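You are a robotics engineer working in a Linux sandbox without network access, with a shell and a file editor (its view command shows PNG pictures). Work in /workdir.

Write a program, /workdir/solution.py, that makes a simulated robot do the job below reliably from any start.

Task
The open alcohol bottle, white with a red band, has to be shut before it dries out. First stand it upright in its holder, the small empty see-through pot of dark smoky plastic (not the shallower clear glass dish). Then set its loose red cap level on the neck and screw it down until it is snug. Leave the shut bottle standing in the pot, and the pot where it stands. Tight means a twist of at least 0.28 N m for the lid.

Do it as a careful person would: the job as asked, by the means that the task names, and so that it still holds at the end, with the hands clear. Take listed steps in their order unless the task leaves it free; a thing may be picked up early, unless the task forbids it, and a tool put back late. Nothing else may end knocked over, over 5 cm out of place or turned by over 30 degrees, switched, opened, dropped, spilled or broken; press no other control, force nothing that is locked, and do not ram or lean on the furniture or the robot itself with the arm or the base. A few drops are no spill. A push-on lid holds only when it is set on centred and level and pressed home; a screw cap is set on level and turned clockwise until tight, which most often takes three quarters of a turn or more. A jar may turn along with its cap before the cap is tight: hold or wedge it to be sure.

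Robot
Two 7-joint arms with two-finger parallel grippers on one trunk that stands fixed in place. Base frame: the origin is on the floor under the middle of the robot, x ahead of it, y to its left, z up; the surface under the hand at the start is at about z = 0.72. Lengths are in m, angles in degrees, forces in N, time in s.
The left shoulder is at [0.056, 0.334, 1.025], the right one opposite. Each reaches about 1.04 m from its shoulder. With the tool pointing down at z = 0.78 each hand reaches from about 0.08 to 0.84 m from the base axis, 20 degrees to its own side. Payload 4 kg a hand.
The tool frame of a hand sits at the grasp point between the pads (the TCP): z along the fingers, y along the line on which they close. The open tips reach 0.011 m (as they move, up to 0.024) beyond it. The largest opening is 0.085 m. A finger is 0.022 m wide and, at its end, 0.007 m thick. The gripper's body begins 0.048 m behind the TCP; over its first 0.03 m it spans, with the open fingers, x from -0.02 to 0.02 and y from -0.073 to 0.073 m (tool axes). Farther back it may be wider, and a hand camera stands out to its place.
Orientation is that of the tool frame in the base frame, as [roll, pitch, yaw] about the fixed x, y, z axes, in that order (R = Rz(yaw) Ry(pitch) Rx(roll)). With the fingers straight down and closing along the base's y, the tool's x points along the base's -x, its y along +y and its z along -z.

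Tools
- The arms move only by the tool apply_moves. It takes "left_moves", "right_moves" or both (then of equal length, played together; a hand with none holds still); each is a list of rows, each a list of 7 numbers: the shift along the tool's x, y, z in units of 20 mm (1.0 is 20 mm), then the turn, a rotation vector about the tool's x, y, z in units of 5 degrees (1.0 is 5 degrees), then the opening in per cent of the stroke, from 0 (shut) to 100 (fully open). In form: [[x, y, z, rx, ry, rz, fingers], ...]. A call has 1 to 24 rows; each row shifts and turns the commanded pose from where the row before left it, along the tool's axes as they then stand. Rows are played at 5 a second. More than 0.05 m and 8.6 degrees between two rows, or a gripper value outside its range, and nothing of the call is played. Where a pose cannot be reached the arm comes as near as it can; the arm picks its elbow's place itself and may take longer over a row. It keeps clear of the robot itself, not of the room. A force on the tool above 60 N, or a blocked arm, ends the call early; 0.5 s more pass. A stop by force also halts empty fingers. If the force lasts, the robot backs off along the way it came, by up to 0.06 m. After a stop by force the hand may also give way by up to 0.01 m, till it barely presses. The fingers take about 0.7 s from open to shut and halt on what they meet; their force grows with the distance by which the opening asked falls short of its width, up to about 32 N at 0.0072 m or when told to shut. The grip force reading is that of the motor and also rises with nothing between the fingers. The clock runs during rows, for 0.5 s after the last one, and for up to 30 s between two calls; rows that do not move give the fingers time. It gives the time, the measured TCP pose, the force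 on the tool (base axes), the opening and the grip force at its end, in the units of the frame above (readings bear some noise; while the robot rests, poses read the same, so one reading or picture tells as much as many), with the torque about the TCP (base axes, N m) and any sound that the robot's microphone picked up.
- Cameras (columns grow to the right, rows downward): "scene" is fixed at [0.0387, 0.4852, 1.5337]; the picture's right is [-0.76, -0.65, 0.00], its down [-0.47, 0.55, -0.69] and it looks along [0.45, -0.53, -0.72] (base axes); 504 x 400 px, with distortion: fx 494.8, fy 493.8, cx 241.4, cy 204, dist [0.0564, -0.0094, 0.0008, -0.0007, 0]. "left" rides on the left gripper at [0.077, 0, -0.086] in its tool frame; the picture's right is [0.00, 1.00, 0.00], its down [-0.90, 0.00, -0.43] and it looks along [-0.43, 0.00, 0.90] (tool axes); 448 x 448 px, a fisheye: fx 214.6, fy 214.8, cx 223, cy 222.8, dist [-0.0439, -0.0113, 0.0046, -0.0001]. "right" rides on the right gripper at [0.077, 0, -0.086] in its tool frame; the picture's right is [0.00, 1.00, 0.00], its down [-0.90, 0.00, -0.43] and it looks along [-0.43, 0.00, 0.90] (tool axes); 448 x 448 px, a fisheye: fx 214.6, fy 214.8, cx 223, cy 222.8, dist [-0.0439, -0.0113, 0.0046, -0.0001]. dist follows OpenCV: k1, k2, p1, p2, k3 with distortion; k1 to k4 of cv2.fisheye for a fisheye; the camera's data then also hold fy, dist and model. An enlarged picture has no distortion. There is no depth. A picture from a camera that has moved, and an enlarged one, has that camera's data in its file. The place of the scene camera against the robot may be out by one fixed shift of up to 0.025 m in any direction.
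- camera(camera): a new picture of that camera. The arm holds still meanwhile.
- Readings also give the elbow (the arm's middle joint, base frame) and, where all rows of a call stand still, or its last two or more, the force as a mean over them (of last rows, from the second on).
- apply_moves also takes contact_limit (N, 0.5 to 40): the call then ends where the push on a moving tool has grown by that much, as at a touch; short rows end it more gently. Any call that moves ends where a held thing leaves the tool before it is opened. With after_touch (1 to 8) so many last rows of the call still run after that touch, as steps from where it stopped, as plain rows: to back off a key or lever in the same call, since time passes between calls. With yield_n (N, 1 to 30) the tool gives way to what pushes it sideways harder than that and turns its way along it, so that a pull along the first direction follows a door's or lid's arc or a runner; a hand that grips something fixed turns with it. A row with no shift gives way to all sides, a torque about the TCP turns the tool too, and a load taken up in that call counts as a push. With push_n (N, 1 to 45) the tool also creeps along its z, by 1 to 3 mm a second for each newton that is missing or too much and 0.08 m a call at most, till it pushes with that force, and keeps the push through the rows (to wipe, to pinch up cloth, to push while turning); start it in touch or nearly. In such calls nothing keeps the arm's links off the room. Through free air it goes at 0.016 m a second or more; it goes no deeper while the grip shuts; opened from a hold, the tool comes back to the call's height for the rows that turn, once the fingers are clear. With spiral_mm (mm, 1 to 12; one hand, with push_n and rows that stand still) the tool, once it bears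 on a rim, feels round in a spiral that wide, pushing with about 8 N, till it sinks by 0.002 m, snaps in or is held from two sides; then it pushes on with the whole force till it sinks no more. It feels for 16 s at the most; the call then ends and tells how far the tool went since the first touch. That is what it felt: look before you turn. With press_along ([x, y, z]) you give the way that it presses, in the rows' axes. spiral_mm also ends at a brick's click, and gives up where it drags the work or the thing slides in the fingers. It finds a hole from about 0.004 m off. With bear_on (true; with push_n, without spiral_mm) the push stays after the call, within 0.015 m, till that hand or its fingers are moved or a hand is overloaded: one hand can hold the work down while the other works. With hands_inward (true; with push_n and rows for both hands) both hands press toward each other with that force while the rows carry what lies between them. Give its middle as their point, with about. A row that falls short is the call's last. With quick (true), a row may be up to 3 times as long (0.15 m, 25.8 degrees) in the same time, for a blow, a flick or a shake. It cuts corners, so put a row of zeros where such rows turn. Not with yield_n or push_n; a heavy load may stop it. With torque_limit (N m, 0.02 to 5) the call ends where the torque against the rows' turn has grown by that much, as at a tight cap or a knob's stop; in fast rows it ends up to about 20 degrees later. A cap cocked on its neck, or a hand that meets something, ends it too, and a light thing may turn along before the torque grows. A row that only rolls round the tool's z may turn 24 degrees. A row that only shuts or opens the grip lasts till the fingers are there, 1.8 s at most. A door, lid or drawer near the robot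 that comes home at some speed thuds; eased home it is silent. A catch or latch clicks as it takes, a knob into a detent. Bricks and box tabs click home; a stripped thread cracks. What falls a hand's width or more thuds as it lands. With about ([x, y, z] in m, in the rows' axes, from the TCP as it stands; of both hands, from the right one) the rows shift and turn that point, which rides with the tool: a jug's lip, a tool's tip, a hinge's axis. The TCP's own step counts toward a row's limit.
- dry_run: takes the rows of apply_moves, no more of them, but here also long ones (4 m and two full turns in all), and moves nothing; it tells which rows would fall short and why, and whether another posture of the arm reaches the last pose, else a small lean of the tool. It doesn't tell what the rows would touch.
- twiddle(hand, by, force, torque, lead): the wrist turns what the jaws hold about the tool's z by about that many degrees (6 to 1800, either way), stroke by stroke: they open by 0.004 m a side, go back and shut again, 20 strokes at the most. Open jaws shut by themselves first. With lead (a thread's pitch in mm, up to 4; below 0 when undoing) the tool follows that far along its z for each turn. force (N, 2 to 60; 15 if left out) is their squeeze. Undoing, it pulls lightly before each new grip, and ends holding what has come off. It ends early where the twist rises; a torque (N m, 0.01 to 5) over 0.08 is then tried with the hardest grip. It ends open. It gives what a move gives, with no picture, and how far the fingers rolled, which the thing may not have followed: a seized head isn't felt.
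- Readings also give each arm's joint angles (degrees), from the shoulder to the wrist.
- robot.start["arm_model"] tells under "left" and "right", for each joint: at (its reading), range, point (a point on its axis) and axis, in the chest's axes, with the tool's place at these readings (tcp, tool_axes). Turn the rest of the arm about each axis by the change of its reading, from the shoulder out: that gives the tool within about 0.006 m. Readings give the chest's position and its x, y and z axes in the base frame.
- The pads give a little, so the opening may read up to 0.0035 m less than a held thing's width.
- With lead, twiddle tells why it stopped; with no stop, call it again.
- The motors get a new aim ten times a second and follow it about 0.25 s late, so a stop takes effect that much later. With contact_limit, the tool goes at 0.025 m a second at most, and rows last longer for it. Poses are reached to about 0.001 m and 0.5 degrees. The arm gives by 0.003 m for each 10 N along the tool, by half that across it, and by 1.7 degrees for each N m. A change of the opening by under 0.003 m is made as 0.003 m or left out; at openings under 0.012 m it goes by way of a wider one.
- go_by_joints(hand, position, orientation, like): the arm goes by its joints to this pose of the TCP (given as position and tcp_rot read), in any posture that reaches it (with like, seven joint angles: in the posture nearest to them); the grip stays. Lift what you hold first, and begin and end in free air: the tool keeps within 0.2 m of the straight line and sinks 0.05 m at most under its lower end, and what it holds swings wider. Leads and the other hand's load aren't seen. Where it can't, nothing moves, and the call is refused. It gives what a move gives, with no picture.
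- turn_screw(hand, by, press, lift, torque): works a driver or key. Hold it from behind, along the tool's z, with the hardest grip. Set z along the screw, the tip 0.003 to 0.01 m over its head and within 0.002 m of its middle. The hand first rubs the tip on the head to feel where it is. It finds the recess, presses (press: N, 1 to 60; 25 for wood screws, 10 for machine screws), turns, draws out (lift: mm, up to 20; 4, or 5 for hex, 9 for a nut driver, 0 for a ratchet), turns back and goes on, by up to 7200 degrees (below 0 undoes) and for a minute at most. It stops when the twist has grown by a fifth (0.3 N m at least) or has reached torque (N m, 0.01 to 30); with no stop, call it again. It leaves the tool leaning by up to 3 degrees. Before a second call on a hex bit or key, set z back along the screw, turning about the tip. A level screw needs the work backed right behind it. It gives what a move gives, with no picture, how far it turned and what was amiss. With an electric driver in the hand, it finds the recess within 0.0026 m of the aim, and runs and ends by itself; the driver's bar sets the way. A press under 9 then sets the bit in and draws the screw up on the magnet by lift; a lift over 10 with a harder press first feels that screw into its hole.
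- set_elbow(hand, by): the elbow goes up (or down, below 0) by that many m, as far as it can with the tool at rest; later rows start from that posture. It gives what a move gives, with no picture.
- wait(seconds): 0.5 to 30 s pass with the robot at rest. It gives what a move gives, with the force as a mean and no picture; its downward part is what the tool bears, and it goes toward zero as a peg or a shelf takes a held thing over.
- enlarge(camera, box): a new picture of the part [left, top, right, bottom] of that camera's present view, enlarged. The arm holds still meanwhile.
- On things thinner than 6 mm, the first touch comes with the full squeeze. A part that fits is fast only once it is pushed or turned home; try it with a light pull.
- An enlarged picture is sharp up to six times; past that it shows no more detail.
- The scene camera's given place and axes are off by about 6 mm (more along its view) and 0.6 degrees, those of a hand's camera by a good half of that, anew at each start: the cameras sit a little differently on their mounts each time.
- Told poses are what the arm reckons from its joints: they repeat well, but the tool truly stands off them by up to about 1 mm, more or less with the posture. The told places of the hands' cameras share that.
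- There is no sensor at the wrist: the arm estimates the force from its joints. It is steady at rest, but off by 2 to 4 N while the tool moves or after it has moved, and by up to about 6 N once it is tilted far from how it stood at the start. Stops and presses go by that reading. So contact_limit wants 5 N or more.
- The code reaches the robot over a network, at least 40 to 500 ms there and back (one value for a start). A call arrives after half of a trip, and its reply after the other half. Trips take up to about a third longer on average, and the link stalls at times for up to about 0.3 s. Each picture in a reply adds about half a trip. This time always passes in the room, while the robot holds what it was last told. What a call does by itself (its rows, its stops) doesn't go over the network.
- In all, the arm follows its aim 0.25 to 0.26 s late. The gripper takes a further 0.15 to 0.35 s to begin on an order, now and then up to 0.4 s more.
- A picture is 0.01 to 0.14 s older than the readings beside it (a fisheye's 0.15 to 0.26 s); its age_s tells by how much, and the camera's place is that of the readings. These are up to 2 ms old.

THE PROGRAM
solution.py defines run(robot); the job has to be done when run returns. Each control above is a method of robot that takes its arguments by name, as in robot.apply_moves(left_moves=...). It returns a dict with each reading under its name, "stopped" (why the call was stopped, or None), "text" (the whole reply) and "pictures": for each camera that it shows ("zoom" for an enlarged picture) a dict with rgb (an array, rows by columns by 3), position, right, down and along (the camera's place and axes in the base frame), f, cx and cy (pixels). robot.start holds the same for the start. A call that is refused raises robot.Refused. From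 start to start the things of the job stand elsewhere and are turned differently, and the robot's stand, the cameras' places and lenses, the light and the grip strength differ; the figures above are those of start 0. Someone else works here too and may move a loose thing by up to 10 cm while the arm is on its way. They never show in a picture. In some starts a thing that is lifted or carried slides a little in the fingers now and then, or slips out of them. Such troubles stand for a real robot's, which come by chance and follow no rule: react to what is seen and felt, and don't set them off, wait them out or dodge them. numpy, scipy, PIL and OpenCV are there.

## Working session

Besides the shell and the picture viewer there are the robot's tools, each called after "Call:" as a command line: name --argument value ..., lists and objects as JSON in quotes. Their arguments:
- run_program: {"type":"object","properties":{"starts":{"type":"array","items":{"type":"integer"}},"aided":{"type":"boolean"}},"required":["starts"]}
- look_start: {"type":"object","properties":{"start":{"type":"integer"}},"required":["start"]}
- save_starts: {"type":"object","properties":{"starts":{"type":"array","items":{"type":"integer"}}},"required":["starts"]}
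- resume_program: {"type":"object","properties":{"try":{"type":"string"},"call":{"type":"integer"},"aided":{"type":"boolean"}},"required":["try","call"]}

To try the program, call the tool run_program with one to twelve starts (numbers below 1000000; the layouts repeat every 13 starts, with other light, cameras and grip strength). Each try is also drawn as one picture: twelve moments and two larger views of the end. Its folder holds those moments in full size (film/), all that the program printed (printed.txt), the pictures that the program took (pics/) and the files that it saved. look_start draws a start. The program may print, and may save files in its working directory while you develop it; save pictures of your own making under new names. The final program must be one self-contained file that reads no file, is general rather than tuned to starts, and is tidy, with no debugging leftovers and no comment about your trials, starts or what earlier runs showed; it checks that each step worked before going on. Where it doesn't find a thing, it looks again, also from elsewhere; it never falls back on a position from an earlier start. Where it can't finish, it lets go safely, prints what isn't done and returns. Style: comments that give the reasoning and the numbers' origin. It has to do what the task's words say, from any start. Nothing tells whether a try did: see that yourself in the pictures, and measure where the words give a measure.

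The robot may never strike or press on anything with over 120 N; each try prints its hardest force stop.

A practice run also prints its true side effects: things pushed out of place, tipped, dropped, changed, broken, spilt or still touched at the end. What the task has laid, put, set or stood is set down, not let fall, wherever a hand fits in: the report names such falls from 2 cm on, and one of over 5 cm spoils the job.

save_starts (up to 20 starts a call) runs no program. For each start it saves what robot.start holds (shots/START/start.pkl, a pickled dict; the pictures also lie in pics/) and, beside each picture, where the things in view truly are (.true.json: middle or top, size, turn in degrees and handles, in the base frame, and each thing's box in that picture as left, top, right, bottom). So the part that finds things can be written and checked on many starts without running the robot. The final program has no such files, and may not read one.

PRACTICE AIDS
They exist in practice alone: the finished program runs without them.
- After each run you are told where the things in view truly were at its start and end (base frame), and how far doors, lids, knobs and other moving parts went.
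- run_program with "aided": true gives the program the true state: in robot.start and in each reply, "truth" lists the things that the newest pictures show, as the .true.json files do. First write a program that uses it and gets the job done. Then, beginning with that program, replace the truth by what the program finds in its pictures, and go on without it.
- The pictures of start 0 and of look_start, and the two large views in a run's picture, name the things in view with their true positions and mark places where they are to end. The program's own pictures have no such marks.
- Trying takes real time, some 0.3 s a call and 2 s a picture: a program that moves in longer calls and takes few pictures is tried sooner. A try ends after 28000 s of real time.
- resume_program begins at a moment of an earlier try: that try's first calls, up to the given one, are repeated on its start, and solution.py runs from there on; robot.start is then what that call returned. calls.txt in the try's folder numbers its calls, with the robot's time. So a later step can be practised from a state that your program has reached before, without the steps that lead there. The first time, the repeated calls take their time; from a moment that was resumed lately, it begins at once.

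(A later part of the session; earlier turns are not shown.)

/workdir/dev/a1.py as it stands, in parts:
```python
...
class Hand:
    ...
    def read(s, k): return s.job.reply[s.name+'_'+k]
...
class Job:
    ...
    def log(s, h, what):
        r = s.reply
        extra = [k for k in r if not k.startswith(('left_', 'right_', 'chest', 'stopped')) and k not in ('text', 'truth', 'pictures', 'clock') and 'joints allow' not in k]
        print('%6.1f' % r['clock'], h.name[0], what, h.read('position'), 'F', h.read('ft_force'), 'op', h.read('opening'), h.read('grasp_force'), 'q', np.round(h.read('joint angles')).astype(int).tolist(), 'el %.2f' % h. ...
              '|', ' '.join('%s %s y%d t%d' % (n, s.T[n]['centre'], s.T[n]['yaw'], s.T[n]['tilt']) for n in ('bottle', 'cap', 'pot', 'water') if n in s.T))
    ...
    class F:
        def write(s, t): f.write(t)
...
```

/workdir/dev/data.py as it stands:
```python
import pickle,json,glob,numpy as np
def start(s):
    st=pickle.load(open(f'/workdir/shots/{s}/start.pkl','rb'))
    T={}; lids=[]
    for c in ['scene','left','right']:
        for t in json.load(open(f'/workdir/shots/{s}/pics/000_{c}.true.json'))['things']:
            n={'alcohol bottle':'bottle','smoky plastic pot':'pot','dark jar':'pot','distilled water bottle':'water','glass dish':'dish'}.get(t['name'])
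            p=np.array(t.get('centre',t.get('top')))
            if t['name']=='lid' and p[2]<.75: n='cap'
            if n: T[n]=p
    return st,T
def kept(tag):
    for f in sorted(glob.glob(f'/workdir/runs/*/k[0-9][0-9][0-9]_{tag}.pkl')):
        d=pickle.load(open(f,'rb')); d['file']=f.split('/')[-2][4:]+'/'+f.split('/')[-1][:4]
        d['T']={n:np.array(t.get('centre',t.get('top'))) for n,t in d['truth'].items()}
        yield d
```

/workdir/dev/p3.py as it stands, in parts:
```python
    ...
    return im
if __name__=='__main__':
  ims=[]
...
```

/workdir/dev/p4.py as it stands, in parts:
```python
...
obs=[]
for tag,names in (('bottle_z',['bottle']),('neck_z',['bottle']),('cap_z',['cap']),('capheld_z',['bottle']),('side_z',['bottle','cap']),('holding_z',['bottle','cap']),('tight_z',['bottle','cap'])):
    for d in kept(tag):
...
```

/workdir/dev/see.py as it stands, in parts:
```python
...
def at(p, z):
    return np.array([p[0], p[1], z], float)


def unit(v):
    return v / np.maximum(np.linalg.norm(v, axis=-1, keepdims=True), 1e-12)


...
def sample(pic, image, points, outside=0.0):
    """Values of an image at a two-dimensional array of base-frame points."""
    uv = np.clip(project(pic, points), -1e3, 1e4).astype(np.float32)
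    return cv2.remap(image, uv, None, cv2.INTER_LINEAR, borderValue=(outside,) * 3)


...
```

```bash
cd /workdir; sed -i 's/^G = dict.*/G = dict(b0=.0865, b1=.0976, cr=.0141, cz=.1313, ca=.0008, nr=.012, nz=.1324, kr=.015, kh=.016, ka=.0012, kb=.0012)/; s/^PROFILE.*/PROFILE = ((0.0, 0.106, 0.128, 0.148), (0.0255, 0.0255, 0.0115, 0.0115))/' dev/see.py
cat > dev/p5.py <<'E'
import sys; sys.path.insert(0,'dev')
from data import *; from see import *; from mont import mont
step=.00025
ax=np.arange(-220,221)*step
off=np.stack(np.meshgrid(ax,ax,[0],indexing='ij'),-1)[:,:,0]
def field(pic,c):
    g=cv2.GaussianBlur(np.log(sample(pic,pic['rgb'].astype(np.float32).mean(2),c+off,np.nan)+10),(0,0),1)
    z=np.nan_to_num(cv2.Sobel(g,-1,0,1)+1j*cv2.Sobel(g,-1,1,0))/8
    return z*z/(np.abs(z)**2+.006**2),g
k=off[70:-70,70:-70,0]+1j*off[70:-70,70:-70,1]
def ringscore(F,r,w=.0003):
    K=np.exp(-((np.abs(k)-r)/w)**2/2); K=K/K.sum()*np.exp(2j*np.angle(k))
    return sum(cv2.matchTemplate(a.astype(np.float32),b.astype(np.float32),cv2.TM_CCORR) for a,b in ((F.real,K.real),(F.imag,K.imag)))
ims=[]
for i,d in enumerate(kept('pot_z')):
    c=at(d['T']['pot'],.77); F,g=field(d['pic'],c)
    rs=np.arange(.028,.0345,.00025); S=np.array([ringscore(F,r) for r in rs])
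    comb=S[10:].max(0)+S[:10].max(0); a,b=np.unravel_index(comb.argmax(),comb.shape)
    print(d['file'],np.round(d['tool'][1].T@[(a-70)*.25,(b-70)*.25,0],1),' '.join('%2d'%(v*100) for v in S[:,a,b]))
    if i<8: ims.append(np.repeat(np.clip((g-np.nanmedian(g))*250+128,0,255).astype(np.uint8)[...,None],3,2))
print(np.round(rs*1e3,2))
E
python3 dev/p5.py 2>/dev/null
```

```text
start0/k002 [3.3 1.8 0. ]  0  0  9 28 53 70 70 54 29 12 12 24 36 38 31 27 36 49 54 45 26  9  0 -1 -1 -1 -2
start0/k004 [ 2.5 -1.2  0. ]  0  2  9 28 54 72 73 57 32 15 14 25 35 37 32 32 47 68 78 70 47 19  0 -7 -8 -8 -8
start2/k002 [ 8.3 -2.7  0. ] 19 35 57 74 77 62 40 24 24 32 39 40 36 37 50 66 72 63 42 20  6  0 -2 -2 -2 -1 -1
start2/k004 [ 9.1 -0.5 -0. ] 18 36 59 75 75 59 37 24 26 36 44 43 38 41 58 75 79 66 42 17  2 -2 -3 -4 -5 -6 -6
start1/k002 [-1.1  1.6 -0. ] 51 69 74 64 44 25 20 28 37 40 37 36 42 50 52 43 29 16  6  3  2  2  3  3  2  2  1
start1/k004 [ 1.1  0.6 -0. ] 43 64 73 67 49 30 25 32 39 40 34 34 47 66 77 72 54 30 10  0 -2 -1  0  0  1  1  1
start10/k002 [-1.7 -3.7  0. ] 72 75 63 42 26 23 29 36 37 35 39 53 66 67 54 34 15  4  1  1  1  1  1  2  1  1  0
start11/k002 [-0.9 -0.9 -0. ]  0  3 18 41 62 69 58 35 16 13 23 35 36 29 23 29 42 49 43 27 11  3  1  2  3  3  2
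start11/k004 [-0.3 -1.7 -0. ]  0  2 11 31 58 77 77 59 33 17 17 27 35 35 30 32 48 68 77 66 42 16  0 -4 -4 -2 -2
start12/k002 [-4. -1. -0.] 31 56 74 74 58 34 21 23 32 38 36 30 34 52 70 73 58 34 14  3  0 -1 -2 -2 -2 -1  0
start12/k004 [-6.5  0.7  0. ] 30 53 69 69 53 32 20 23 33 40 39 35 40 56 69 69 54 32 14  5  2  0  0  0  0  0 -1
start4/k002 [ 3.9 -1.3  0. ] 11 24 46 66 73 64 42 23 20 33 46 49 43 38 44 56 60 52 35 16  4  1  0  0  0 -1 -1
start4/k004 [ 3.6 -3.3  0. ] 12 27 51 74 83 74 53 35 29 35 43 47 43 40 50 68 78 73 52 27  7 -1 -4 -5 -4 -3 -1
start5/k002 [ 1.1 -1.3  0. ] 11 31 56 74 73 56 32 19 23 33 37 33 26 32 52 71 74 61 38 16  3 -2 -4 -5 -4 -4 -3
start5/k004 [-1.6 -4.2 -0. ] 11 25 45 63 66 54 34 20 20 28 36 36 33 34 45 59 63 53 34 15  3  0  0 -1 -3 -5 -5
start6/k002 [ 5.1 -2.8 -0. ] 27 47 66 76 72 56 38 29 33 42 48 47 47 56 69 77 74 59 37 17  6  2  2  1  1  1  2
start6/k004 [ 4.2 -0.6 -0. ] 28 48 68 78 74 58 38 26 29 39 45 46 45 52 65 74 73 61 40 19  7  3  2  2  1  0  0
start7/k002 [ 0.8 -1.6 -0. ] 24 44 67 78 69 47 27 22 28 36 38 32 30 41 60 72 66 46 21  5 -1 -2 -2 -3 -3 -4 -4
start7/k004 [-2.6  0.1 -0. ] 19 38 60 71 63 41 21 18 27 37 39 33 30 41 61 73 68 49 25  8  1  0  0  0  0 -1 -2
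start9/k002 [-6.9 -1.7 -0. ] 60 76 74 55 35 27 33 41 44 39 34 40 57 69 67 51 30 12  4  1  0  1  1  2  3  4  4
start9/k004 [-4.8 -1.   0. ] 59 74 72 54 32 22 26 35 39 34 29 38 59 75 74 57 32 12  4  2  2  3  2  2  3  5  6
[28.   28.25 28.5  28.75 29.   29.25 29.5  29.75 30.   30.25 30.5  30.75
 31.   31.25 31.5  31.75 32.   32.25 32.5  32.75 33.   33.25 33.5  33.75
 34.   34.25 34.5 ]
```

```bash
cd /workdir; cat > dev/p6.py <<'E'
import sys,re; sys.path.insert(0,'dev')
from data import *; from see import *
for tag in ('bottle','neck','side','capfar'):
    o=[]
    for d in kept(tag):
        pic=d['pic']; foot=d['T']['bottle']-.074*UP
        foot,_,q=fit(pic,'bottle',foot,reaches=(8,6,4,3,2,2))
        t=unit((pic['position']-foot)*[1,1,0]); a=np.cross(UP,t); g=pic['rgb'].astype(np.float32).mean(2)
        v=[np.median(sample(pic,g,np.array([[foot+u*t+v*a+z*UP for u,v,z in arc(BODY_R,zs,(-30,-15,0,15,30))]]))) for zs in ((.01,.018,.026),(.066,.072,.078))]
        o.append(v[0]/v[1])
    print(tag,np.round(o,2))
for f in sorted(glob.glob('runs/010_*/log.txt')):
    A=np.array([[float(v) for v in l.split()[1:]] for l in open(f) if l.startswith('TQ')])
    if len(A):
        th=-np.degrees(np.unwrap(np.radians(A[:,3]-A[:,4]))); th+=30-th[0]
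        print(f[9:16],' '.join('%d:%d:%.2f'%(a,t,q) for a,t,q in list(zip(A[:,0],th,((A[:,2]-A[7:11,2].mean())-(A[:,1]-A[7:11,1].mean()))/2))[11:]))
E
python3 dev/p6.py
```

```text
bottle [0.84 0.74 0.76 0.81 0.86 0.95 0.86 0.95 0.82 0.73]
neck [0.51 0.48 0.41 0.44 0.47 0.48 0.46 0.43]
side [0.4  0.35 0.41 0.4  0.42 0.36 0.33]
capfar [0.35 0.38 0.44 0.5  0.35 0.33 0.33]
start1/ 240:240:0.05 245:245:0.09 250:250:0.18 255:254:0.28 260:259:0.40 265:264:0.41 270:268:0.43 275:271:0.51 280:271:0.47 285:271:0.37 290:271:0.63 295:271:0.69 0:270:-0.10
start11 240:240:0.01 245:245:0.02 250:250:0.08 255:254:0.22 260:259:0.32 265:264:0.37 270:268:0.40 275:271:0.50 280:271:0.42 285:272:0.80 290:271:0.60 295:271:0.43 0:271:-0.18
start4/ 240:240:-0.05 245:245:0.03 250:249:0.11 255:253:0.20 260:258:0.29 265:263:0.32 270:268:0.44 275:271:0.58 280:270:0.21 285:271:0.76 290:271:0.74 295:270:0.89 0:270:-0.14
start7/ 240:240:-0.07 245:245:0.05 250:249:0.14 255:254:0.21 260:259:0.33 265:263:0.48 270:268:0.44 275:270:0.72 280:271:0.90 285:271:0.81 290:271:0.62 295:271:0.30 0:270:-0.10
start9/ 240:240:-0.04 245:245:0.00 250:249:0.19 255:253:0.24 260:258:0.35 265:263:0.46 270:268:0.49 275:270:0.43 280:270:0.77 285:270:0.95 290:271:0.87 295:271:0.82 0:269:0.01
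```

```bash
cd /workdir; cat > dev/part1.py <<'E'
"""Stand the open alcohol bottle in its smoky pot, set its red cap on and screw it tight.

One hand, the worker, takes things from above and turns the cap. The other, the holder, grips the
bottle from the side meanwhile, so that it neither tips nor turns along. All is found with the hand
cameras: a colour template gives a rough place, and a fit of the thing's edges in an enlarged picture
confirms it and gives the exact one. Lengths are in m and angles in degrees. A thing's place is that
of its foot, the middle of its underside.
"""
from collections import namedtuple

import cv2
import numpy as np
from scipy.spatial.transform import Rotation

UP = np.array([0.0, 0.0, 1.0])
BENCH = 0.72  # height of the bench top, from the task

# Sizes of the things, measured in close-up pictures; heights count from the thing's foot.
BODY_R, BODY_H = 0.026, 0.106  # the bottle's cylinder, below its cone
BAND = (0.0865, 0.0976)  # lower and upper edge of its coloured band
COLLAR_R, COLLAR_Z, COLLAR_HALF = 0.0149, 0.1313, 0.0009  # the coloured ring under the thread
NECK_R, MOUTH_Z = 0.012, 0.148
CAP_R, CAP_H = 0.015, 0.016
POT_R, POT_BORE_R, POT_H, POT_FLOOR = 0.0318, 0.0288, 0.05, 0.004
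SIZES = {'bottle': (BODY_R, MOUTH_Z), 'water bottle': (BODY_R, MOUTH_Z + 0.008),
         'cap': (CAP_R, CAP_H), 'pot': (POT_R, POT_H)}

# The part of the bench that is searched, in cells of 4 mm: from its near edge to the hands' reach.
GRID = np.stack(np.meshgrid(np.arange(0.26, 0.76, 0.004), np.arange(-0.46, 0.62, 0.004), [BENCH],
                            indexing='ij'), -1)[:, :, 0]

Pose = namedtuple('Pose', 'foot axis')


class Trouble(Exception):
    """A step did not work; the message says what was seen or felt."""


def at(p, z):
    return np.array([p[0], p[1], z], float)


def apart(a, b):
    """Horizontal distance."""
    return np.hypot(a[..., 0] - b[..., 0], a[..., 1] - b[..., 1])


def unit(v):
    return v / np.maximum(np.linalg.norm(v, axis=-1, keepdims=True), 1e-12)


def heading(degrees):
    a = np.radians(degrees)
    return np.stack([np.cos(a), np.sin(a), 0 * a], -1)


def lean(axis):
    return np.degrees(np.arccos(np.clip(axis[2], -1, 1)))


# ---------------------------------------------------------------------------------------- seeing

def project(pic, points):
    """Pixels of base-frame points in a fisheye picture or in an enlarged (undistorted) one."""
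    rel = points - pic['position']
    x, y, z = rel @ pic['right'], rel @ pic['down'], rel @ pic['along']
    if pic.get('model') == 'fisheye':
        r = np.maximum(np.hypot(x, y), 1e-9)
        angle = np.arctan2(r, z)
        k = angle * np.polyval([*pic['dist'][::-1], 1], angle ** 2) / r
    else:
        k = 1 / np.maximum(z, 1e-6)
    uv = np.stack([pic['f'] * x * k + pic['cx'], pic.get('fy', pic['f']) * y * k + pic['cy']], -1)
    return np.where((z > 0)[..., None], np.clip(uv, -1e3, 1e4), -1e3)


def sample(pic, image, points, outside=0.0):
    """Values of an image at a two-dimensional array of base-frame points."""
    return cv2.remap(image.astype(np.float32, copy=False), project(pic, points).astype(np.float32), None,
                     cv2.INTER_LINEAR, borderValue=(outside,) * 3)


def ramp(value, zero, one):
    return np.clip((value - zero) / (one - zero), 0, 1).astype(np.float32)


def colour_maps(pic):
    """How red, blue, white and smoky each pixel is, from 0 to 1.

    Light and colour cast vary, so white and smoky are judged against the bench in the same picture.
    The pot is about as dark as the bench, but its ratio of red to green is 4 to 15 per cent higher.
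    The constants added to pixel values keep the grain of dark pixels out of the ratios.
    """
    rgb = pic['rgb'].astype(np.float32)
    bench = sample(pic, rgb, GRID[10:80]).reshape(-1, 3)
    bench = bench[bench.min(1) > 20] + 8
    if not len(bench):
        bench = np.full((1, 3), 90.0)
    r, g, b = np.moveaxis(rgb, 2, 0)
    light = rgb.min(2) / np.median(bench)
    soft = cv2.GaussianBlur(rgb, (0, 0), 1.5) + 8
    warm, cool = (np.log(soft[..., c] / soft[..., 1] / np.median(bench[:, c] / bench[:, 1])) for c in (0, 2))
    return {'red': ramp((r - np.maximum(g, b)) / (r + 20), 0.1, 0.35),
            'blue': ramp((b - r) / (b + 20), 0.25, 0.5),
            'white': ramp(light, 0.7, 1.3) * ramp(np.ptp(rgb, axis=2) / (rgb.max(2) + 20), 0.35, 0.2),
            'smoky': ramp(warm, 0.01, 0.04) * ramp(warm, 0.25, 0.18) * ramp(np.abs(cool), 0.1, 0.06)
            * ramp(light, 1.6, 1.2)}


def arc(radius, heights, degrees):
    """Points round a thing's axis as (towards the camera, across, up)."""
    return [radius * heading(a) + z * UP for z in heights for a in degrees]


def template(name):
    """Groups of points on and round a thing: (colour, whether it must or must not be there, points)."""
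    front, behind = (-50, -25, 0, 25, 50), (90, 135, 180, 225, 270)
    if name.endswith('bottle'):
        return [('red' if name == 'bottle' else 'blue', True, arc(BODY_R, (0.09, 0.094), front)),
                ('white', True, arc(BODY_R, (0.06, 0.074), front)),
                ('white', True, arc(0.02, (0.116,), front))]
    colour = 'red' if name == 'cap' else 'smoky'
    r, h = SIZES[name]
    return [(colour, True, arc(0.75 * r, (h,), behind) + arc(0.75 * r, (0,), front)
             + arc(0.4 * r, (h / 2,), range(0, 360, 45))),
            (colour, False, arc(1.4 * r, (h,), behind) + arc(1.4 * r, (0,), (-90, -45, 0, 45, 90)))]


def candidates(pic, name, near=None):
    """Up to three places on the bench where the thing may stand, the likeliest first."""
    maps = colour_maps(pic)
    toward = unit((pic['position'] - GRID) * [1, 1, 0])
    across = np.cross(UP, toward)
    score = 1.0
    for colour, wanted, points in template(name):
        share = np.mean([sample(pic, maps[colour], GRID + u * toward + v * across + z * UP)
                         for u, v, z in points], 0)
        score = score * (share if wanted else (1 - share) ** 2)
    rank = cv2.GaussianBlur(score, (0, 0), 1) * (score > 0.3)
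    if near is not None:
        rank = rank * (1 + (apart(GRID, near) < 0.02))
    places = []
    while len(places) < 3 and rank.max() > 0:
        places.append(GRID[np.unravel_index(rank.argmax(), rank.shape)])
        rank = rank * (apart(GRID, places[-1]) > 0.04)
    return places


def outline(name, eye):
    """Edges of the cap or a bottle as seen from eye, in the thing's own frame.

    Returns points, their normals (square to the line of sight, leading out of the colour) and
    which of them are edges of the white body against the darker bench rather than of the colour.
    """
    radial = heading(np.arange(0, 360, 5.0))

    def ring(radius, z, way, rounding=0.0):
        """The upper (way 1) or lower (-1) contour of a rounded rim or, unrounded, a painted edge."""
        p = (radius - rounding) * radial + z * UP
        ray = unit(p - eye)
        n = unit(np.cross(np.cross(UP, radial), ray))
        n *= np.sign(n[:, 2:]) * way
        shows = (n * radial).sum(1) > 0 if rounding else (radial * ray).sum(1) < -0.25
        if rounding:  # seen edge-on, the near half of a rim is a contour whichever way it leans
            shows |= ((radial * ray).sum(1) < 0) & (np.abs(ray[:, 2]) < 0.02)
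        return (p + rounding * n)[shows], n[shows]

    def flanks(radius, low, high):
        spread = np.degrees(np.arccos(min(radius / np.hypot(*eye[:2]), 1)))
        n = np.repeat(heading(np.degrees(np.arctan2(eye[1], eye[0])) + np.array([spread, -spread])), 12, 0)
        return radius * n + np.tile(np.linspace(low, high, 12), 2)[:, None] * UP, n

    white = []
    if name == 'cap':
        coloured = [ring(CAP_R, CAP_H - 0.0012, 1, 0.0012), ring(CAP_R, 0.0012, -1, 0.0012),
                    flanks(CAP_R, 0.002, CAP_H - 0.002)]
    else:
        coloured = [ring(BODY_R, BAND[0], -1), ring(BODY_R, BAND[1], 1), ring(NECK_R, COLLAR_Z + COLLAR_HALF, 1),
                    ring(COLLAR_R, COLLAR_Z, -1, COLLAR_HALF), ring(COLLAR_R, COLLAR_Z, 1, COLLAR_HALF)]
        white = [ring(BODY_R, 0.003, -1, 0.003), flanks(BODY_R, 0.006, 0.08)]
    points, normals = (np.vstack(parts) for parts in zip(*coloured, *white))
    is_white = np.arange(len(points)) >= sum(len(p) for p, _ in coloured)
    seen = np.ones(len(points), bool)
    if name != 'cap':  # follow each line of sight and drop the points that the bottle itself hides
        path = points[:, None] + unit(eye - points)[:, None] * np.arange(0.002, 0.06, 0.002)[:, None]
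        solid = np.interp(path[..., 2], (0.003, BODY_H, 0.128, MOUTH_Z), (BODY_R, BODY_R, NECK_R, NECK_R), 0, 0)
        seen = (np.hypot(path[..., 0], path[..., 1]) > solid - 0.0005).all(1)
    return points[seen], normals[seen], is_white[seen]


def steepest_fall(lines):
    """For rows of 49 values: where each falls most steeply (-1 to 1 over its middle 33), and how far."""
    k = np.arange(-8, 9)
    kernel = -k * np.exp(-k * k / 24)
    fall = np.lib.stride_tricks.sliding_window_view(np.nan_to_num(lines), 17, 1) @ kernel / kernel[:8].sum()
    i = fall[:, 1:-1].argmax(1) + 1
    before, peak, after = (fall[np.arange(len(i)), i + j] for j in (-1, 0, 1))
    between = np.clip((after - before) / np.maximum(2 * (2 * peak - before - after), 1e-6), -0.5, 0.5)
    return (i + between) / 16 - 1, peak * (peak >= np.maximum(before, after))


def fit_edges(pic, name, guess, height_sd, lean_sd, reach=0.008):
    """The pose of the cap or a bottle near guess, or None if its edges are not there.

    Each model edge looks along its normal for the real one, in a window that narrows from reach to
    1 mm, and the pose follows by least squares that give stray edges little weight. height_sd and
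    lean_sd say how far the height and the axis may differ from the guess.
    """
    r, g, b = np.moveaxis(pic['rgb'].astype(np.float32), 2, 0)
    colour = b - (r + g) / 2 if name == 'water bottle' else r - (g + b) / 2
    pivot = UP * (CAP_H / 2 if name == 'cap' else COLLAR_Z)
    upright = Rotation.from_rotvec(unit(np.cross(UP, guess.axis)) * lean(guess.axis), degrees=True)
    centre = guess.foot + upright.apply(pivot)
    prior = np.diag(np.array([0.02, 0.02, height_sd, np.radians(lean_sd), np.radians(lean_sd)]) ** -2.0)
    state = np.zeros(5)  # the shift of the pivot, and the turn about x and y
    for window in np.geomspace(reach, 0.001, 7).tolist() + [0.001]:
        R = (Rotation.from_rotvec([*state[3:], 0]) * upright).as_matrix()
        p, n, is_white = outline(name, R.T @ (pic['position'] - centre - state[:3]) + pivot)
        p, n = (p - pivot) @ R.T, n @ R.T
        probes = (centre + state[:3] + p)[:, None] + n[:, None] * np.linspace(-1.5, 1.5, 49)[:, None] * window
        lines = np.where(is_white[:, None], sample(pic, g, probes, np.nan), sample(pic, colour, probes, np.nan))
        offset, fall = steepest_fall(lines)
        in_view = np.isfinite(lines).all(1)
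        found = in_view & (fall > 10)  # grey levels; well above the pictures' grain
        J, step = np.hstack([n, np.cross(p, n)[:, :2]]), np.zeros(5)
        for spread in (1, 0.5, 0.25, 0.15):
            w = found / (1 + ((offset - J @ step / window) / spread) ** 2) ** 2 / (0.5 * window) ** 2
            step = np.linalg.solve(J.T @ (w[:, None] * J) + prior, J.T @ (w * offset * window) - prior @ state)
        state += step
    agrees = found & ~is_white & (np.abs(offset * window - J @ step) < 0.0004)
    if agrees.sum() < MIN_EDGE_SHARE * max((in_view & ~is_white).sum(), 40):
        return None
    axis = (Rotation.from_rotvec([*state[3:], 0]) * upright).apply(UP)
    return Pose(centre + state[:3] - pivot[2] * axis, axis)


MIN_EDGE_SHARE = 0.45


def fit_pot(pic, foot):
    """The pot's pose near foot, or None if its rim is not there.

    The rim shows as two circles, lighter or darker than what lies behind, so only the direction of
    the edges is counted; the straight grain of the bench then cancels out round a circle. The size
    of the best circles gives the distance. The glass dish is a sixth wider and cannot pass.
    """
    cell = 0.00025
    axis = np.arange(-216, 217) * cell
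    plane = np.stack(np.meshgrid(axis, axis, [POT_H], indexing='ij'), -1)[:, :, 0]
    grey = cv2.GaussianBlur(np.log(sample(pic, pic['rgb'].mean(2), foot + plane, np.nan) + 10), (0, 0), 1)
    slope = np.nan_to_num(cv2.Sobel(grey, -1, 0, 1) + 1j * cv2.Sobel(grey, -1, 1, 0)) / 8
    direction = slope ** 2 / (np.abs(slope) ** 2 + 0.006 ** 2)  # slopes under 0.6 per cent a cell are grain
    margin = 76
    spokes = (plane[..., 0] + 1j * plane[..., 1])[margin:-margin, margin:-margin]
    results = []
    for scale in np.linspace(0.96, 1.04, 17):
        rings = sum(np.exp(-0.5 * ((np.abs(spokes) - scale * r) / 0.0003) ** 2) for r in (POT_R, POT_BORE_R))
        kernel = rings / rings.sum() * np.exp(2j * np.angle(spokes))
        score = sum(cv2.matchTemplate(part(direction).astype(np.float32), part(kernel).astype(np.float32),
                                      cv2.TM_CCORR) for part in (np.real, np.imag))
        i, j = np.unravel_index(score.argmax(), score.shape)
        rim = pic['position'] + (foot + plane[i + 216 - margin, j + 216 - margin] - pic['position']) / scale
        results.append((score[i, j], rim))
    score, rim = max(results, key=lambda result: result[0])
    return Pose(rim - POT_H * UP, UP) if score > MIN_RIM_SCORE else None


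MIN_RIM_SCORE = 0.3


def behind_smoke(pic, foot):
    """Whether the bottle stands in the pot, whose wall cuts the brightness of its lower part.

    Against the part above the rim, that part reads 0.5 or less in the pot and 0.7 or more outside.
    """
    toward = unit((pic['position'] - foot) * [1, 1, 0])
    frame = np.array([toward, np.cross(UP, toward), UP])
    low, high = (np.median(sample(pic, pic['rgb'].mean(2), foot + np.array([arc(BODY_R, z, range(-30, 31, 15))]) @ frame))
                 for z in ((0.01, 0.018, 0.026), (0.066, 0.072, 0.078)))
    return low < 0.62 * high
E
cat > dev/p7.py <<'E'
import sys,re; sys.path.insert(0,'dev')
from data import *
src=open('dev/part1.py').read().replace("    if agrees.sum() <","    Q[:]=[agrees.sum()/max((in_view & ~is_white).sum(), 40), (offset*window-J@step)[found&is_white&(np.abs(p@R[:,2]+pivot[2])<.005)], (offset*window-J@step)[found&is_white&(np.abs(p@R[:,2]+pivot[2])>.005)]]\n    if agrees.sum() <").replace("    return Pose(rim -","    Q[:]=[score]\n    return Pose(rim -")
Q=[]; exec(src)
import warnings; warnings.simplefilter('ignore')
if __name__=='__main__':
  for tag,n,ls in (('bottle','bottle',3),('bottle_z','bottle',3),('bottle_z','bottle',.01),('gripped','bottle',3),('held','bottle',3),('held_z','bottle',3),('neck_z','bottle',.01),('side_z','bottle',3),('cap_z','cap',3),('capheld_z','cap',3),('holding_z','cap',3)):
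    o=[]
    for d in kept(tag):
        foot=d['T'][n]-UP*(.074 if n=='bottle' else .008)
        P=fit_edges(d['pic'],n,Pose(foot,UP),.004,ls)
        o.append('%s l%.1f q%.2f'%(np.round(d['tool'][1].T@(P.foot-foot)*1e3,1).tolist(),lean(P.axis),Q[0])+(' w%.2f/%.2f'%(np.median(Q[1])*1e3,np.median(Q[2])*1e3) if n=='bottle' else '') if P else 'None q%.2f'%Q[0])
    print(tag,ls,' | '.join(o[:6]))
E
python3 dev/p7.py
```

```text
bottle 3 [4.0, 0.7, -3.9] l0.4 q0.85 w-0.04/0.35 | [6.9, -2.5, -0.3] l0.3 q0.64 w0.01/0.42 | [-0.3, 1.6, 2.0] l0.3 q0.92 w0.06/0.42 | [-1.0, -1.0, -4.9] l0.2 q0.92 w-0.01/0.42 | [-2.6, -3.2, -0.6] l0.4 q0.86 w-0.10/0.46 | [4.3, -2.2, -1.4] l0.1 q0.89 w-0.01/0.51
bottle_z 3 [2.4, 1.2, -5.0] l0.2 q0.99 w-0.01/0.44 | [6.4, -2.1, -2.3] l0.4 q0.99 w-0.02/0.33 | [-1.0, 2.1, 2.0] l0.6 q0.98 w0.00/0.31 | [-1.2, -0.4, -4.6] l0.4 q0.99 w-0.00/0.44 | [-3.3, -1.7, 0.6] l0.4 q0.99 w0.00/0.34 | [3.8, -1.1, -1.6] l0.3 q0.97 w-0.00/0.35
bottle_z 0.01 [2.5, 0.8, -4.6] l0.0 q0.98 w-0.23/0.34 | [7.0, -1.9, -1.8] l0.0 q0.99 w-0.33/0.27 | [-0.1, 1.7, 3.3] l0.0 q0.98 w-0.66/0.31 | [-0.8, -0.8, -3.7] l0.0 q0.99 w-0.47/0.30 | [-3.0, -1.3, 1.9] l0.0 q1.00 w-0.41/0.28 | [3.9, -1.3, -0.5] l0.0 q0.97 w-0.22/0.31
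gripped 3 [3.1, 2.0, -4.0] l0.5 q0.89 w-0.11/-0.07 | [6.4, -2.2, 0.7] l0.2 q0.58 w-0.04/-0.14 | [-0.7, 1.6, 3.4] l0.4 q0.51 w-0.01/0.02 | [-1.1, -2.2, -4.3] l0.3 q0.83 w-0.03/0.02 | [-3.0, -1.8, 2.2] l0.3 q0.77 w-0.07/-0.02 | [3.9, -2.4, -0.5] l0.1 q0.80 w-0.10/-0.16
held 3 [3.4, 0.8, -4.1] l0.2 q0.70 w-0.07/0.05 | [7.8, -3.6, 0.1] l0.2 q0.54 w-0.02/-0.10 | [-0.8, 1.0, 3.2] l0.5 q0.49 w-0.01/0.04 | [-1.7, -2.7, -3.4] l0.3 q0.93 w-0.07/0.04 | [3.6, -2.0, -0.7] l0.4 q0.77 w-0.21/-0.22 | [5.4, -2.6, 0.1] l0.1 q0.83 w-0.02/0.06
held_z 3 [2.7, 1.0, -3.9] l0.3 q0.93 w-0.10/-0.06 | [7.0, -3.8, 0.3] l0.3 q0.74 w-0.06/-0.11 | [-1.0, 1.5, 3.7] l0.6 q0.67 w-0.07/-0.01 | [-2.4, -2.1, -3.5] l0.4 q0.99 w-0.12/0.05 | [3.0, -1.6, -0.6] l0.2 q0.78 w-0.11/-0.16 | [5.0, -2.3, 0.0] l0.3 q0.85 w-0.11/-0.03
neck_z 0.01 [3.2, 1.5, -5.1] l0.0 q0.99 w-0.08/0.24 | [8.1, -2.9, -1.0] l0.0 q0.97 wnan/0.25 | [-0.3, 1.7, 2.8] l0.0 q0.98 wnan/0.52 | [-0.9, -1.2, -4.1] l0.0 q0.99 w-0.35/0.11 | [4.5, -1.5, -2.6] l0.0 q0.98 w-0.10/0.17 | [6.2, -3.3, -0.8] l0.0 q0.97 wnan/0.18
side_z 3 [3.3, 2.5, -3.4] l0.7 q0.91 wnan/0.39 | [0.3, -2.6, -5.0] l0.4 q0.94 wnan/0.52 | [-1.7, 1.0, -6.0] l0.3 q0.90 wnan/0.54 | [-0.0, -0.0, -0.8] l0.2 q0.90 wnan/0.43 | [2.1, -1.8, -3.2] l0.4 q0.98 wnan/0.17 | [4.9, 1.7, -2.1] l0.4 q0.87 wnan/0.69
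cap_z 3 [2.8, 1.3, -4.4] l0.7 q1.00 | [7.2, -2.3, -0.3] l0.2 q1.00 | [-0.6, 1.9, 2.7] l0.5 q1.00 | [-1.8, -1.4, -2.8] l0.3 q1.00 | [3.9, -1.2, -0.7] l0.5 q1.00 | [-0.4, -2.1, 1.2] l0.6 q1.00
capheld_z 3 [3.0, 0.9, -3.9] l0.9 q0.82 | [7.9, -2.7, -0.4] l1.3 q0.64 | [-0.1, 0.8, 2.8] l1.2 q0.64 | [-1.4, -1.2, -3.1] l1.4 q0.67 | [4.6, -1.4, -1.4] l1.5 q0.70 | [0.7, -1.3, 1.5] l1.8 q0.62
holding_z 3 [3.6, 2.2, -2.7] l0.5 q0.98 | [-0.1, -1.5, -5.0] l0.6 q0.99 | [-1.0, 1.3, -5.2] l0.8 q1.00 | [0.6, 0.1, -0.4] l1.2 q0.96 | [1.4, -1.7, -2.3] l0.3 q1.00 | [4.4, 0.9, -3.1] l0.5 q1.00
```

```bash
cd /workdir; python3 - <<'E'
s=open('dev/part1.py').read()
s=s.replace("""        if rounding:  # seen edge-on, the near half of a rim is a contour whichever way it leans
            shows |= ((radial * ray).sum(1) < 0) & (np.abs(ray[:, 2]) < 0.02)
""","")
s=s.replace("""

MIN_EDGE_SHARE = 0.45
""","").replace("""

MIN_RIM_SCORE = 0.3
""","")
s=s.replace("    if agrees.sum() < MIN_EDGE_SHARE * max((in_view & ~is_white).sum(), 40):\n","    if agrees.sum() < 0.4 * max((in_view & ~is_white).sum(), 40):  # fingers may hide half of the edges\n")
s=s.replace("if score > MIN_RIM_SCORE else None","if score > 0.3 else None  # a rim scores about 0.7, bare bench 0.1")
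open('dev/part1.py','w').write(s)
E
cat > dev/part2.py <<'E'


# ------------------------------------------------------------------------------------------ arms

# From the arm model: shoulder to elbow, elbow to wrist, wrist to TCP.
UPPER_ARM, FOREARM, WRIST_TO_TCP = 0.4208, 0.3143, 0.3093
TRAVEL_Z = 0.99  # a move by joints may sink 0.05, which leaves the finger tips above the bottles
LOOK_Z = 0.92  # the open finger tips are then 0.03 above a shut bottle
FINGER_TIP = 0.023  # beyond the TCP when shut on the cap
SIDE_TILT = -87  # nearly level, camera on top; the wrist stays clear of low things behind the hand
SIDE_GRIP_Z = BENCH + 0.078  # between the pot's rim and the cone; the camera is then level with the mouth
ROOMY = 0.03  # more margin than this makes a pose no better
ROLLS = range(45, 316, 15)  # well inside the last joint's range, which ends at rolls of 5 and 355


def attitude(azimuth, tilt):
    """The tool frame with the fingers down, leaning by tilt towards azimuth; the camera is on the other side."""
    return Rotation.from_euler('ZY', [azimuth, -tilt], degrees=True).as_matrix() @ np.diag([-1.0, 1.0, -1.0])


def hand_balls(opening):
    """Balls (x, y, z, radius) in the tool frame that enclose fingers, body, wrist and camera."""
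    w = opening / 2
    finger = ((w + 0.003, 0.01, 0.012), (w + 0.005, -0.012, 0.014), (0.6 * w + 0.028, -0.04, 0.021),
              (0.6 * w + 0.022, -0.07, 0.023))
    return np.array([(0, side * y, z, r) for side in (-1, 1) for y, z, r in finger]
                    + [(0, 0, -0.072, 0.024), (0, 0, -0.11, 0.04), (0, 0, -0.145, 0.043)]
                    + [(0, 0, -z, 0.048) for z in (0.18, 0.22, 0.26, 0.31)]
                    + [(0.08, 0, -0.098, 0.026), (0.05, 0, -0.125, 0.02), (0.06, 0.025, -0.18, 0.032),
                       (0.06, -0.025, -0.18, 0.032)])


def clearance(p, R, opening, posts):
    """The least distance between the hand and upright posts, given as (top's middle, radius)."""
    balls = hand_balls(opening)
    c = p + balls[:, :3] @ R.T
    return min([(np.hypot(np.maximum(apart(c, top) - r, 0), np.maximum(c[:, 2] - top[2], 0)) - balls[:, 3]).min()
                for top, r in posts], default=1.0)


class Hand:
    """One arm with its gripper and camera.

    The azimuth is kept unwrapped, as the bearing from the shoulder plus a roll between 0 and 360.
    With the elbow up, the last joint then reads about 180 minus the roll, so a move that passes
    from one azimuth to another never meets that joint's end.
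    """

    def __init__(self, robot, name):
        self.robot, self.name, self.reply = robot, name, robot.start
        self.side = 1 if name == 'left' else -1
        self.shoulder = np.array([0.06, 0.335 * self.side, 1.025])
        self.azimuth, self.tilt = self.measured_attitude(self.azimuth_for(self.p, 180))
        self.grip = float(np.clip(self.read('opening') / 0.085 * 100, 0, 100))
        self.width = None  # the opening on what the fingers hold
        self.source = None  # where that was taken: TCP, azimuth, tilt
        self.mount = None  # how far the camera sits from its told place, in tool axes
        self.parked = False

    def call(self, control, **arguments):
        self.reply = getattr(self.robot, control)(**arguments)
        return self.reply['stopped']

    def read(self, reading):
        return self.reply[f'{self.name}_{reading}']

    @property
    def p(self):
        return np.array(self.read('position'), float)

    @property
    def R(self):
        return Rotation.from_euler('xyz', self.read('tcp_rot'), degrees=True).as_matrix()

    def measured_attitude(self, near):
        R = self.R
        azimuth = near + (np.degrees(np.arctan2(-R[0, 1], R[1, 1])) - near + 180) % 360 - 180
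        return azimuth, np.degrees(np.arctan2(R[:, 2] @ heading(azimuth), -R[2, 2]))

    def bearing(self, p):
        return np.degrees(np.arctan2(p[1] - self.shoulder[1], p[0] - self.shoulder[0]))

    def azimuth_for(self, p, roll):
        return self.bearing(p) + self.side * roll

    def roll_for(self, p, azimuth):
        return self.side * (azimuth - self.bearing(p)) % 360

    def ease(self, p, R):
        """The margin, as a length, by which the arm reaches a pose with its elbow up.

        The elbow's range keeps the wrist 0.29 to 0.71 from the shoulder, and the wrist bends by 117
        degrees at most. Close under the shoulder the first joint would have to swing fast.
        """
        to_wrist = p - WRIST_TO_TCP * R[:, 2] - self.shoulder
        d, along = np.linalg.norm(to_wrist), unit(to_wrist)
        a = np.clip((UPPER_ARM ** 2 - FOREARM ** 2 + d * d) / (2 * d), 0, UPPER_ARM)
        to_elbow = a * along + np.sqrt(UPPER_ARM ** 2 - a * a) * unit(UP - along[2] * along)
        bend = np.degrees(np.arccos(np.clip(unit(to_wrist - to_elbow) @ R[:, 2], -1, 1)))
        return min(d - 0.29, 0.71 - d, 0.003 * (114 - bend), np.hypot(*to_wrist[:2]) - 0.16)

    def play(self, rows, **options):
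        """Play rows (without their opening); True if a touch that was asked for ended them."""
        stopped = None
        for i in range(0, len(rows), 24):
            moves = [[*map(float, row), self.grip] for row in rows[i:i + 24]]
            stopped = self.call('apply_moves', **{f'{self.name}_moves': moves}, **options)
            if stopped:
                self.azimuth, self.tilt = self.measured_attitude(self.azimuth_for(self.p, 180))
                break
        if self.width and abs(self.read('opening') - self.width) > 0.004:
            raise Trouble(f'what the {self.name} hand held has slipped out of its grip')
        if stopped and not options:
            raise Trouble(stopped)
        return bool(stopped)

    def move(self, p=None, azimuth=None, tilt=None, speed=0.15, **options):
        """Go in a straight line. Rows start from the measured pose, so no error is carried on."""
        start, R = self.p, self.R
        p = start if p is None else p
        old = np.array([self.azimuth, self.tilt])
        new = np.array([self.azimuth if azimuth is None else azimuth, self.tilt if tilt is None else tilt])
        count = int(max(np.linalg.norm(p - start) / (speed / 5), np.linalg.norm(new - old) / 7)) + 1
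        rows = []
        for k in range(1, count + 1):
            onward = attitude(*(old + (new - old) * k / count))
            rows.append([*(R.T @ (p - start) / count / 0.02),
                         *(Rotation.from_matrix(R.T @ onward).as_rotvec(degrees=True) / 5)])
            R = onward
        self.parked, (self.azimuth, self.tilt) = False, new
        if self.play(rows, **options):
            return True
        if np.linalg.norm(self.p - p) > 0.01 or np.degrees(Rotation.from_matrix(self.R.T @ R).magnitude()) > 3:
            self.azimuth, self.tilt = self.measured_attitude(self.azimuth_for(self.p, 180))
            raise Trouble(f'the {self.name} arm fell short of a pose')
        return False

    def lower(self, target, beyond=0.0, speed=0.025):
        """Feel the way down to target and a little beyond; False if something bars it higher up.

        The force reading wanders by up to 4 N in motion, so an early stop counts only if it repeats.
        """
        height = np.inf
        while self.p[2] < height - 0.001:
            height = self.p[2]
            if not self.move(target - beyond * UP, speed=speed, contact_limit=6) or self.p[2] < target[2] + 0.003:
                return True
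        return False

    def rise(self, z):
        if self.p[2] < z - 0.003:
            self.move(at(self.p, z), speed=0.1)

    def travel(self, p, azimuth, tilt=0.0):
        """Take the empty hand to p by its joints, above everything, into the posture with the elbow up."""
        self.rise(TRAVEL_Z)
        R, above = attitude(azimuth, tilt), at(p, max(p[2], TRAVEL_Z))
        swing = -self.side * self.bearing(above - WRIST_TO_TCP * R[:, 2])
        like = ([swing, 50, 0, 125, 0, -85, 0] if tilt == SIDE_TILT
                else [swing, 25, 0, 90, 0, 70, 180 - self.roll_for(p, azimuth)])
        self.parked = False
        stopped = self.call('go_by_joints', hand=self.name, position=above.tolist(), like=[float(q) for q in like],
                            orientation=Rotation.from_matrix(R).as_euler('xyz', degrees=True).tolist())
        self.azimuth, self.tilt = self.measured_attitude(azimuth)
        if stopped or np.linalg.norm(self.p - above) > 0.01:
            raise Trouble(stopped or f'the {self.name} arm fell short of a pose')
        self.move(p, azimuth, tilt, speed=0.1)

    def park(self):
        """Wait out of the other arm's way, high over this arm's own end of the bench."""
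        if not self.parked:
            p = np.array([0.36, 0.58 * self.side, 1.05])
            self.travel(p, self.azimuth_for(p, 90))
            self.parked = True

    def open(self, percent=100.0):
        self.grip, self.width, self.source = percent, None, None
        self.play([[0] * 6])

    def shut_on(self, name):
        self.grip = 0.0
        self.play([[0] * 6])
        # The pads give, so the opening reads up to 0.0035 under the thing's width.
        if not -0.005 < self.read('opening') - 2 * SIZES[name][0] < 0.002:
            raise Trouble(f'the {self.name} fingers shut to {self.read("opening"):.3f} m, not on the {name}')
        self.width = self.read('opening')

    def corrected(self, pic):
        pic = {**pic, **{key: np.array(pic[key], float) for key in ('position', 'right', 'down', 'along')}}
        if self.mount is not None:
            pic['position'] += self.R @ self.mount
        return pic

    def look(self):
        return self.corrected(self.robot.camera(camera=self.name)['pictures'][self.name])

    def enlarge(self, pic, foot, radius, low, high):
        """An enlarged picture of an upright cylinder in the present view pic; at most six times, as is sharp."""
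        uv = project(pic, foot + np.array(arc(radius + 0.012, (low, high), range(0, 360, 30))))
        side = min(pic['rgb'].shape[:2]) - 1
        uv = np.clip(uv, 0, side)
        half = int(np.clip(np.ptp(uv, axis=0).max() / 2, side / 12 + 1, side / 3))
        u, v = (int(c) for c in np.clip((uv.min(0) + uv.max(0)) / 2, half, side - half))
        reply = self.robot.enlarge(camera=self.name, box=[u - half, v - half, u + half, v + half])
        return self.corrected(reply['pictures']['zoom'])

    def measure(self, pic, name, foot, height_sd=0.005, lean_sd=3.0):
        """The pose of the thing thought to be at foot, from an enlargement of the view pic; or None."""
        radius, height = SIZES[name]
        zoom = self.enlarge(pic, foot, radius, 0, height)
        return fit_pot(zoom, foot) if name == 'pot' else fit_edges(zoom, name, Pose(foot, UP), height_sd, lean_sd)

    def find(self, pic, name, near=None):
        """The foot of the thing where the view pic shows it standing on the bench (or in the pot); or None."""
        for place in candidates(pic, name, near):
            pose = self.measure(pic, name, place)
            # The fit takes the height from the thing's size, so look-alikes at other heights fail here.
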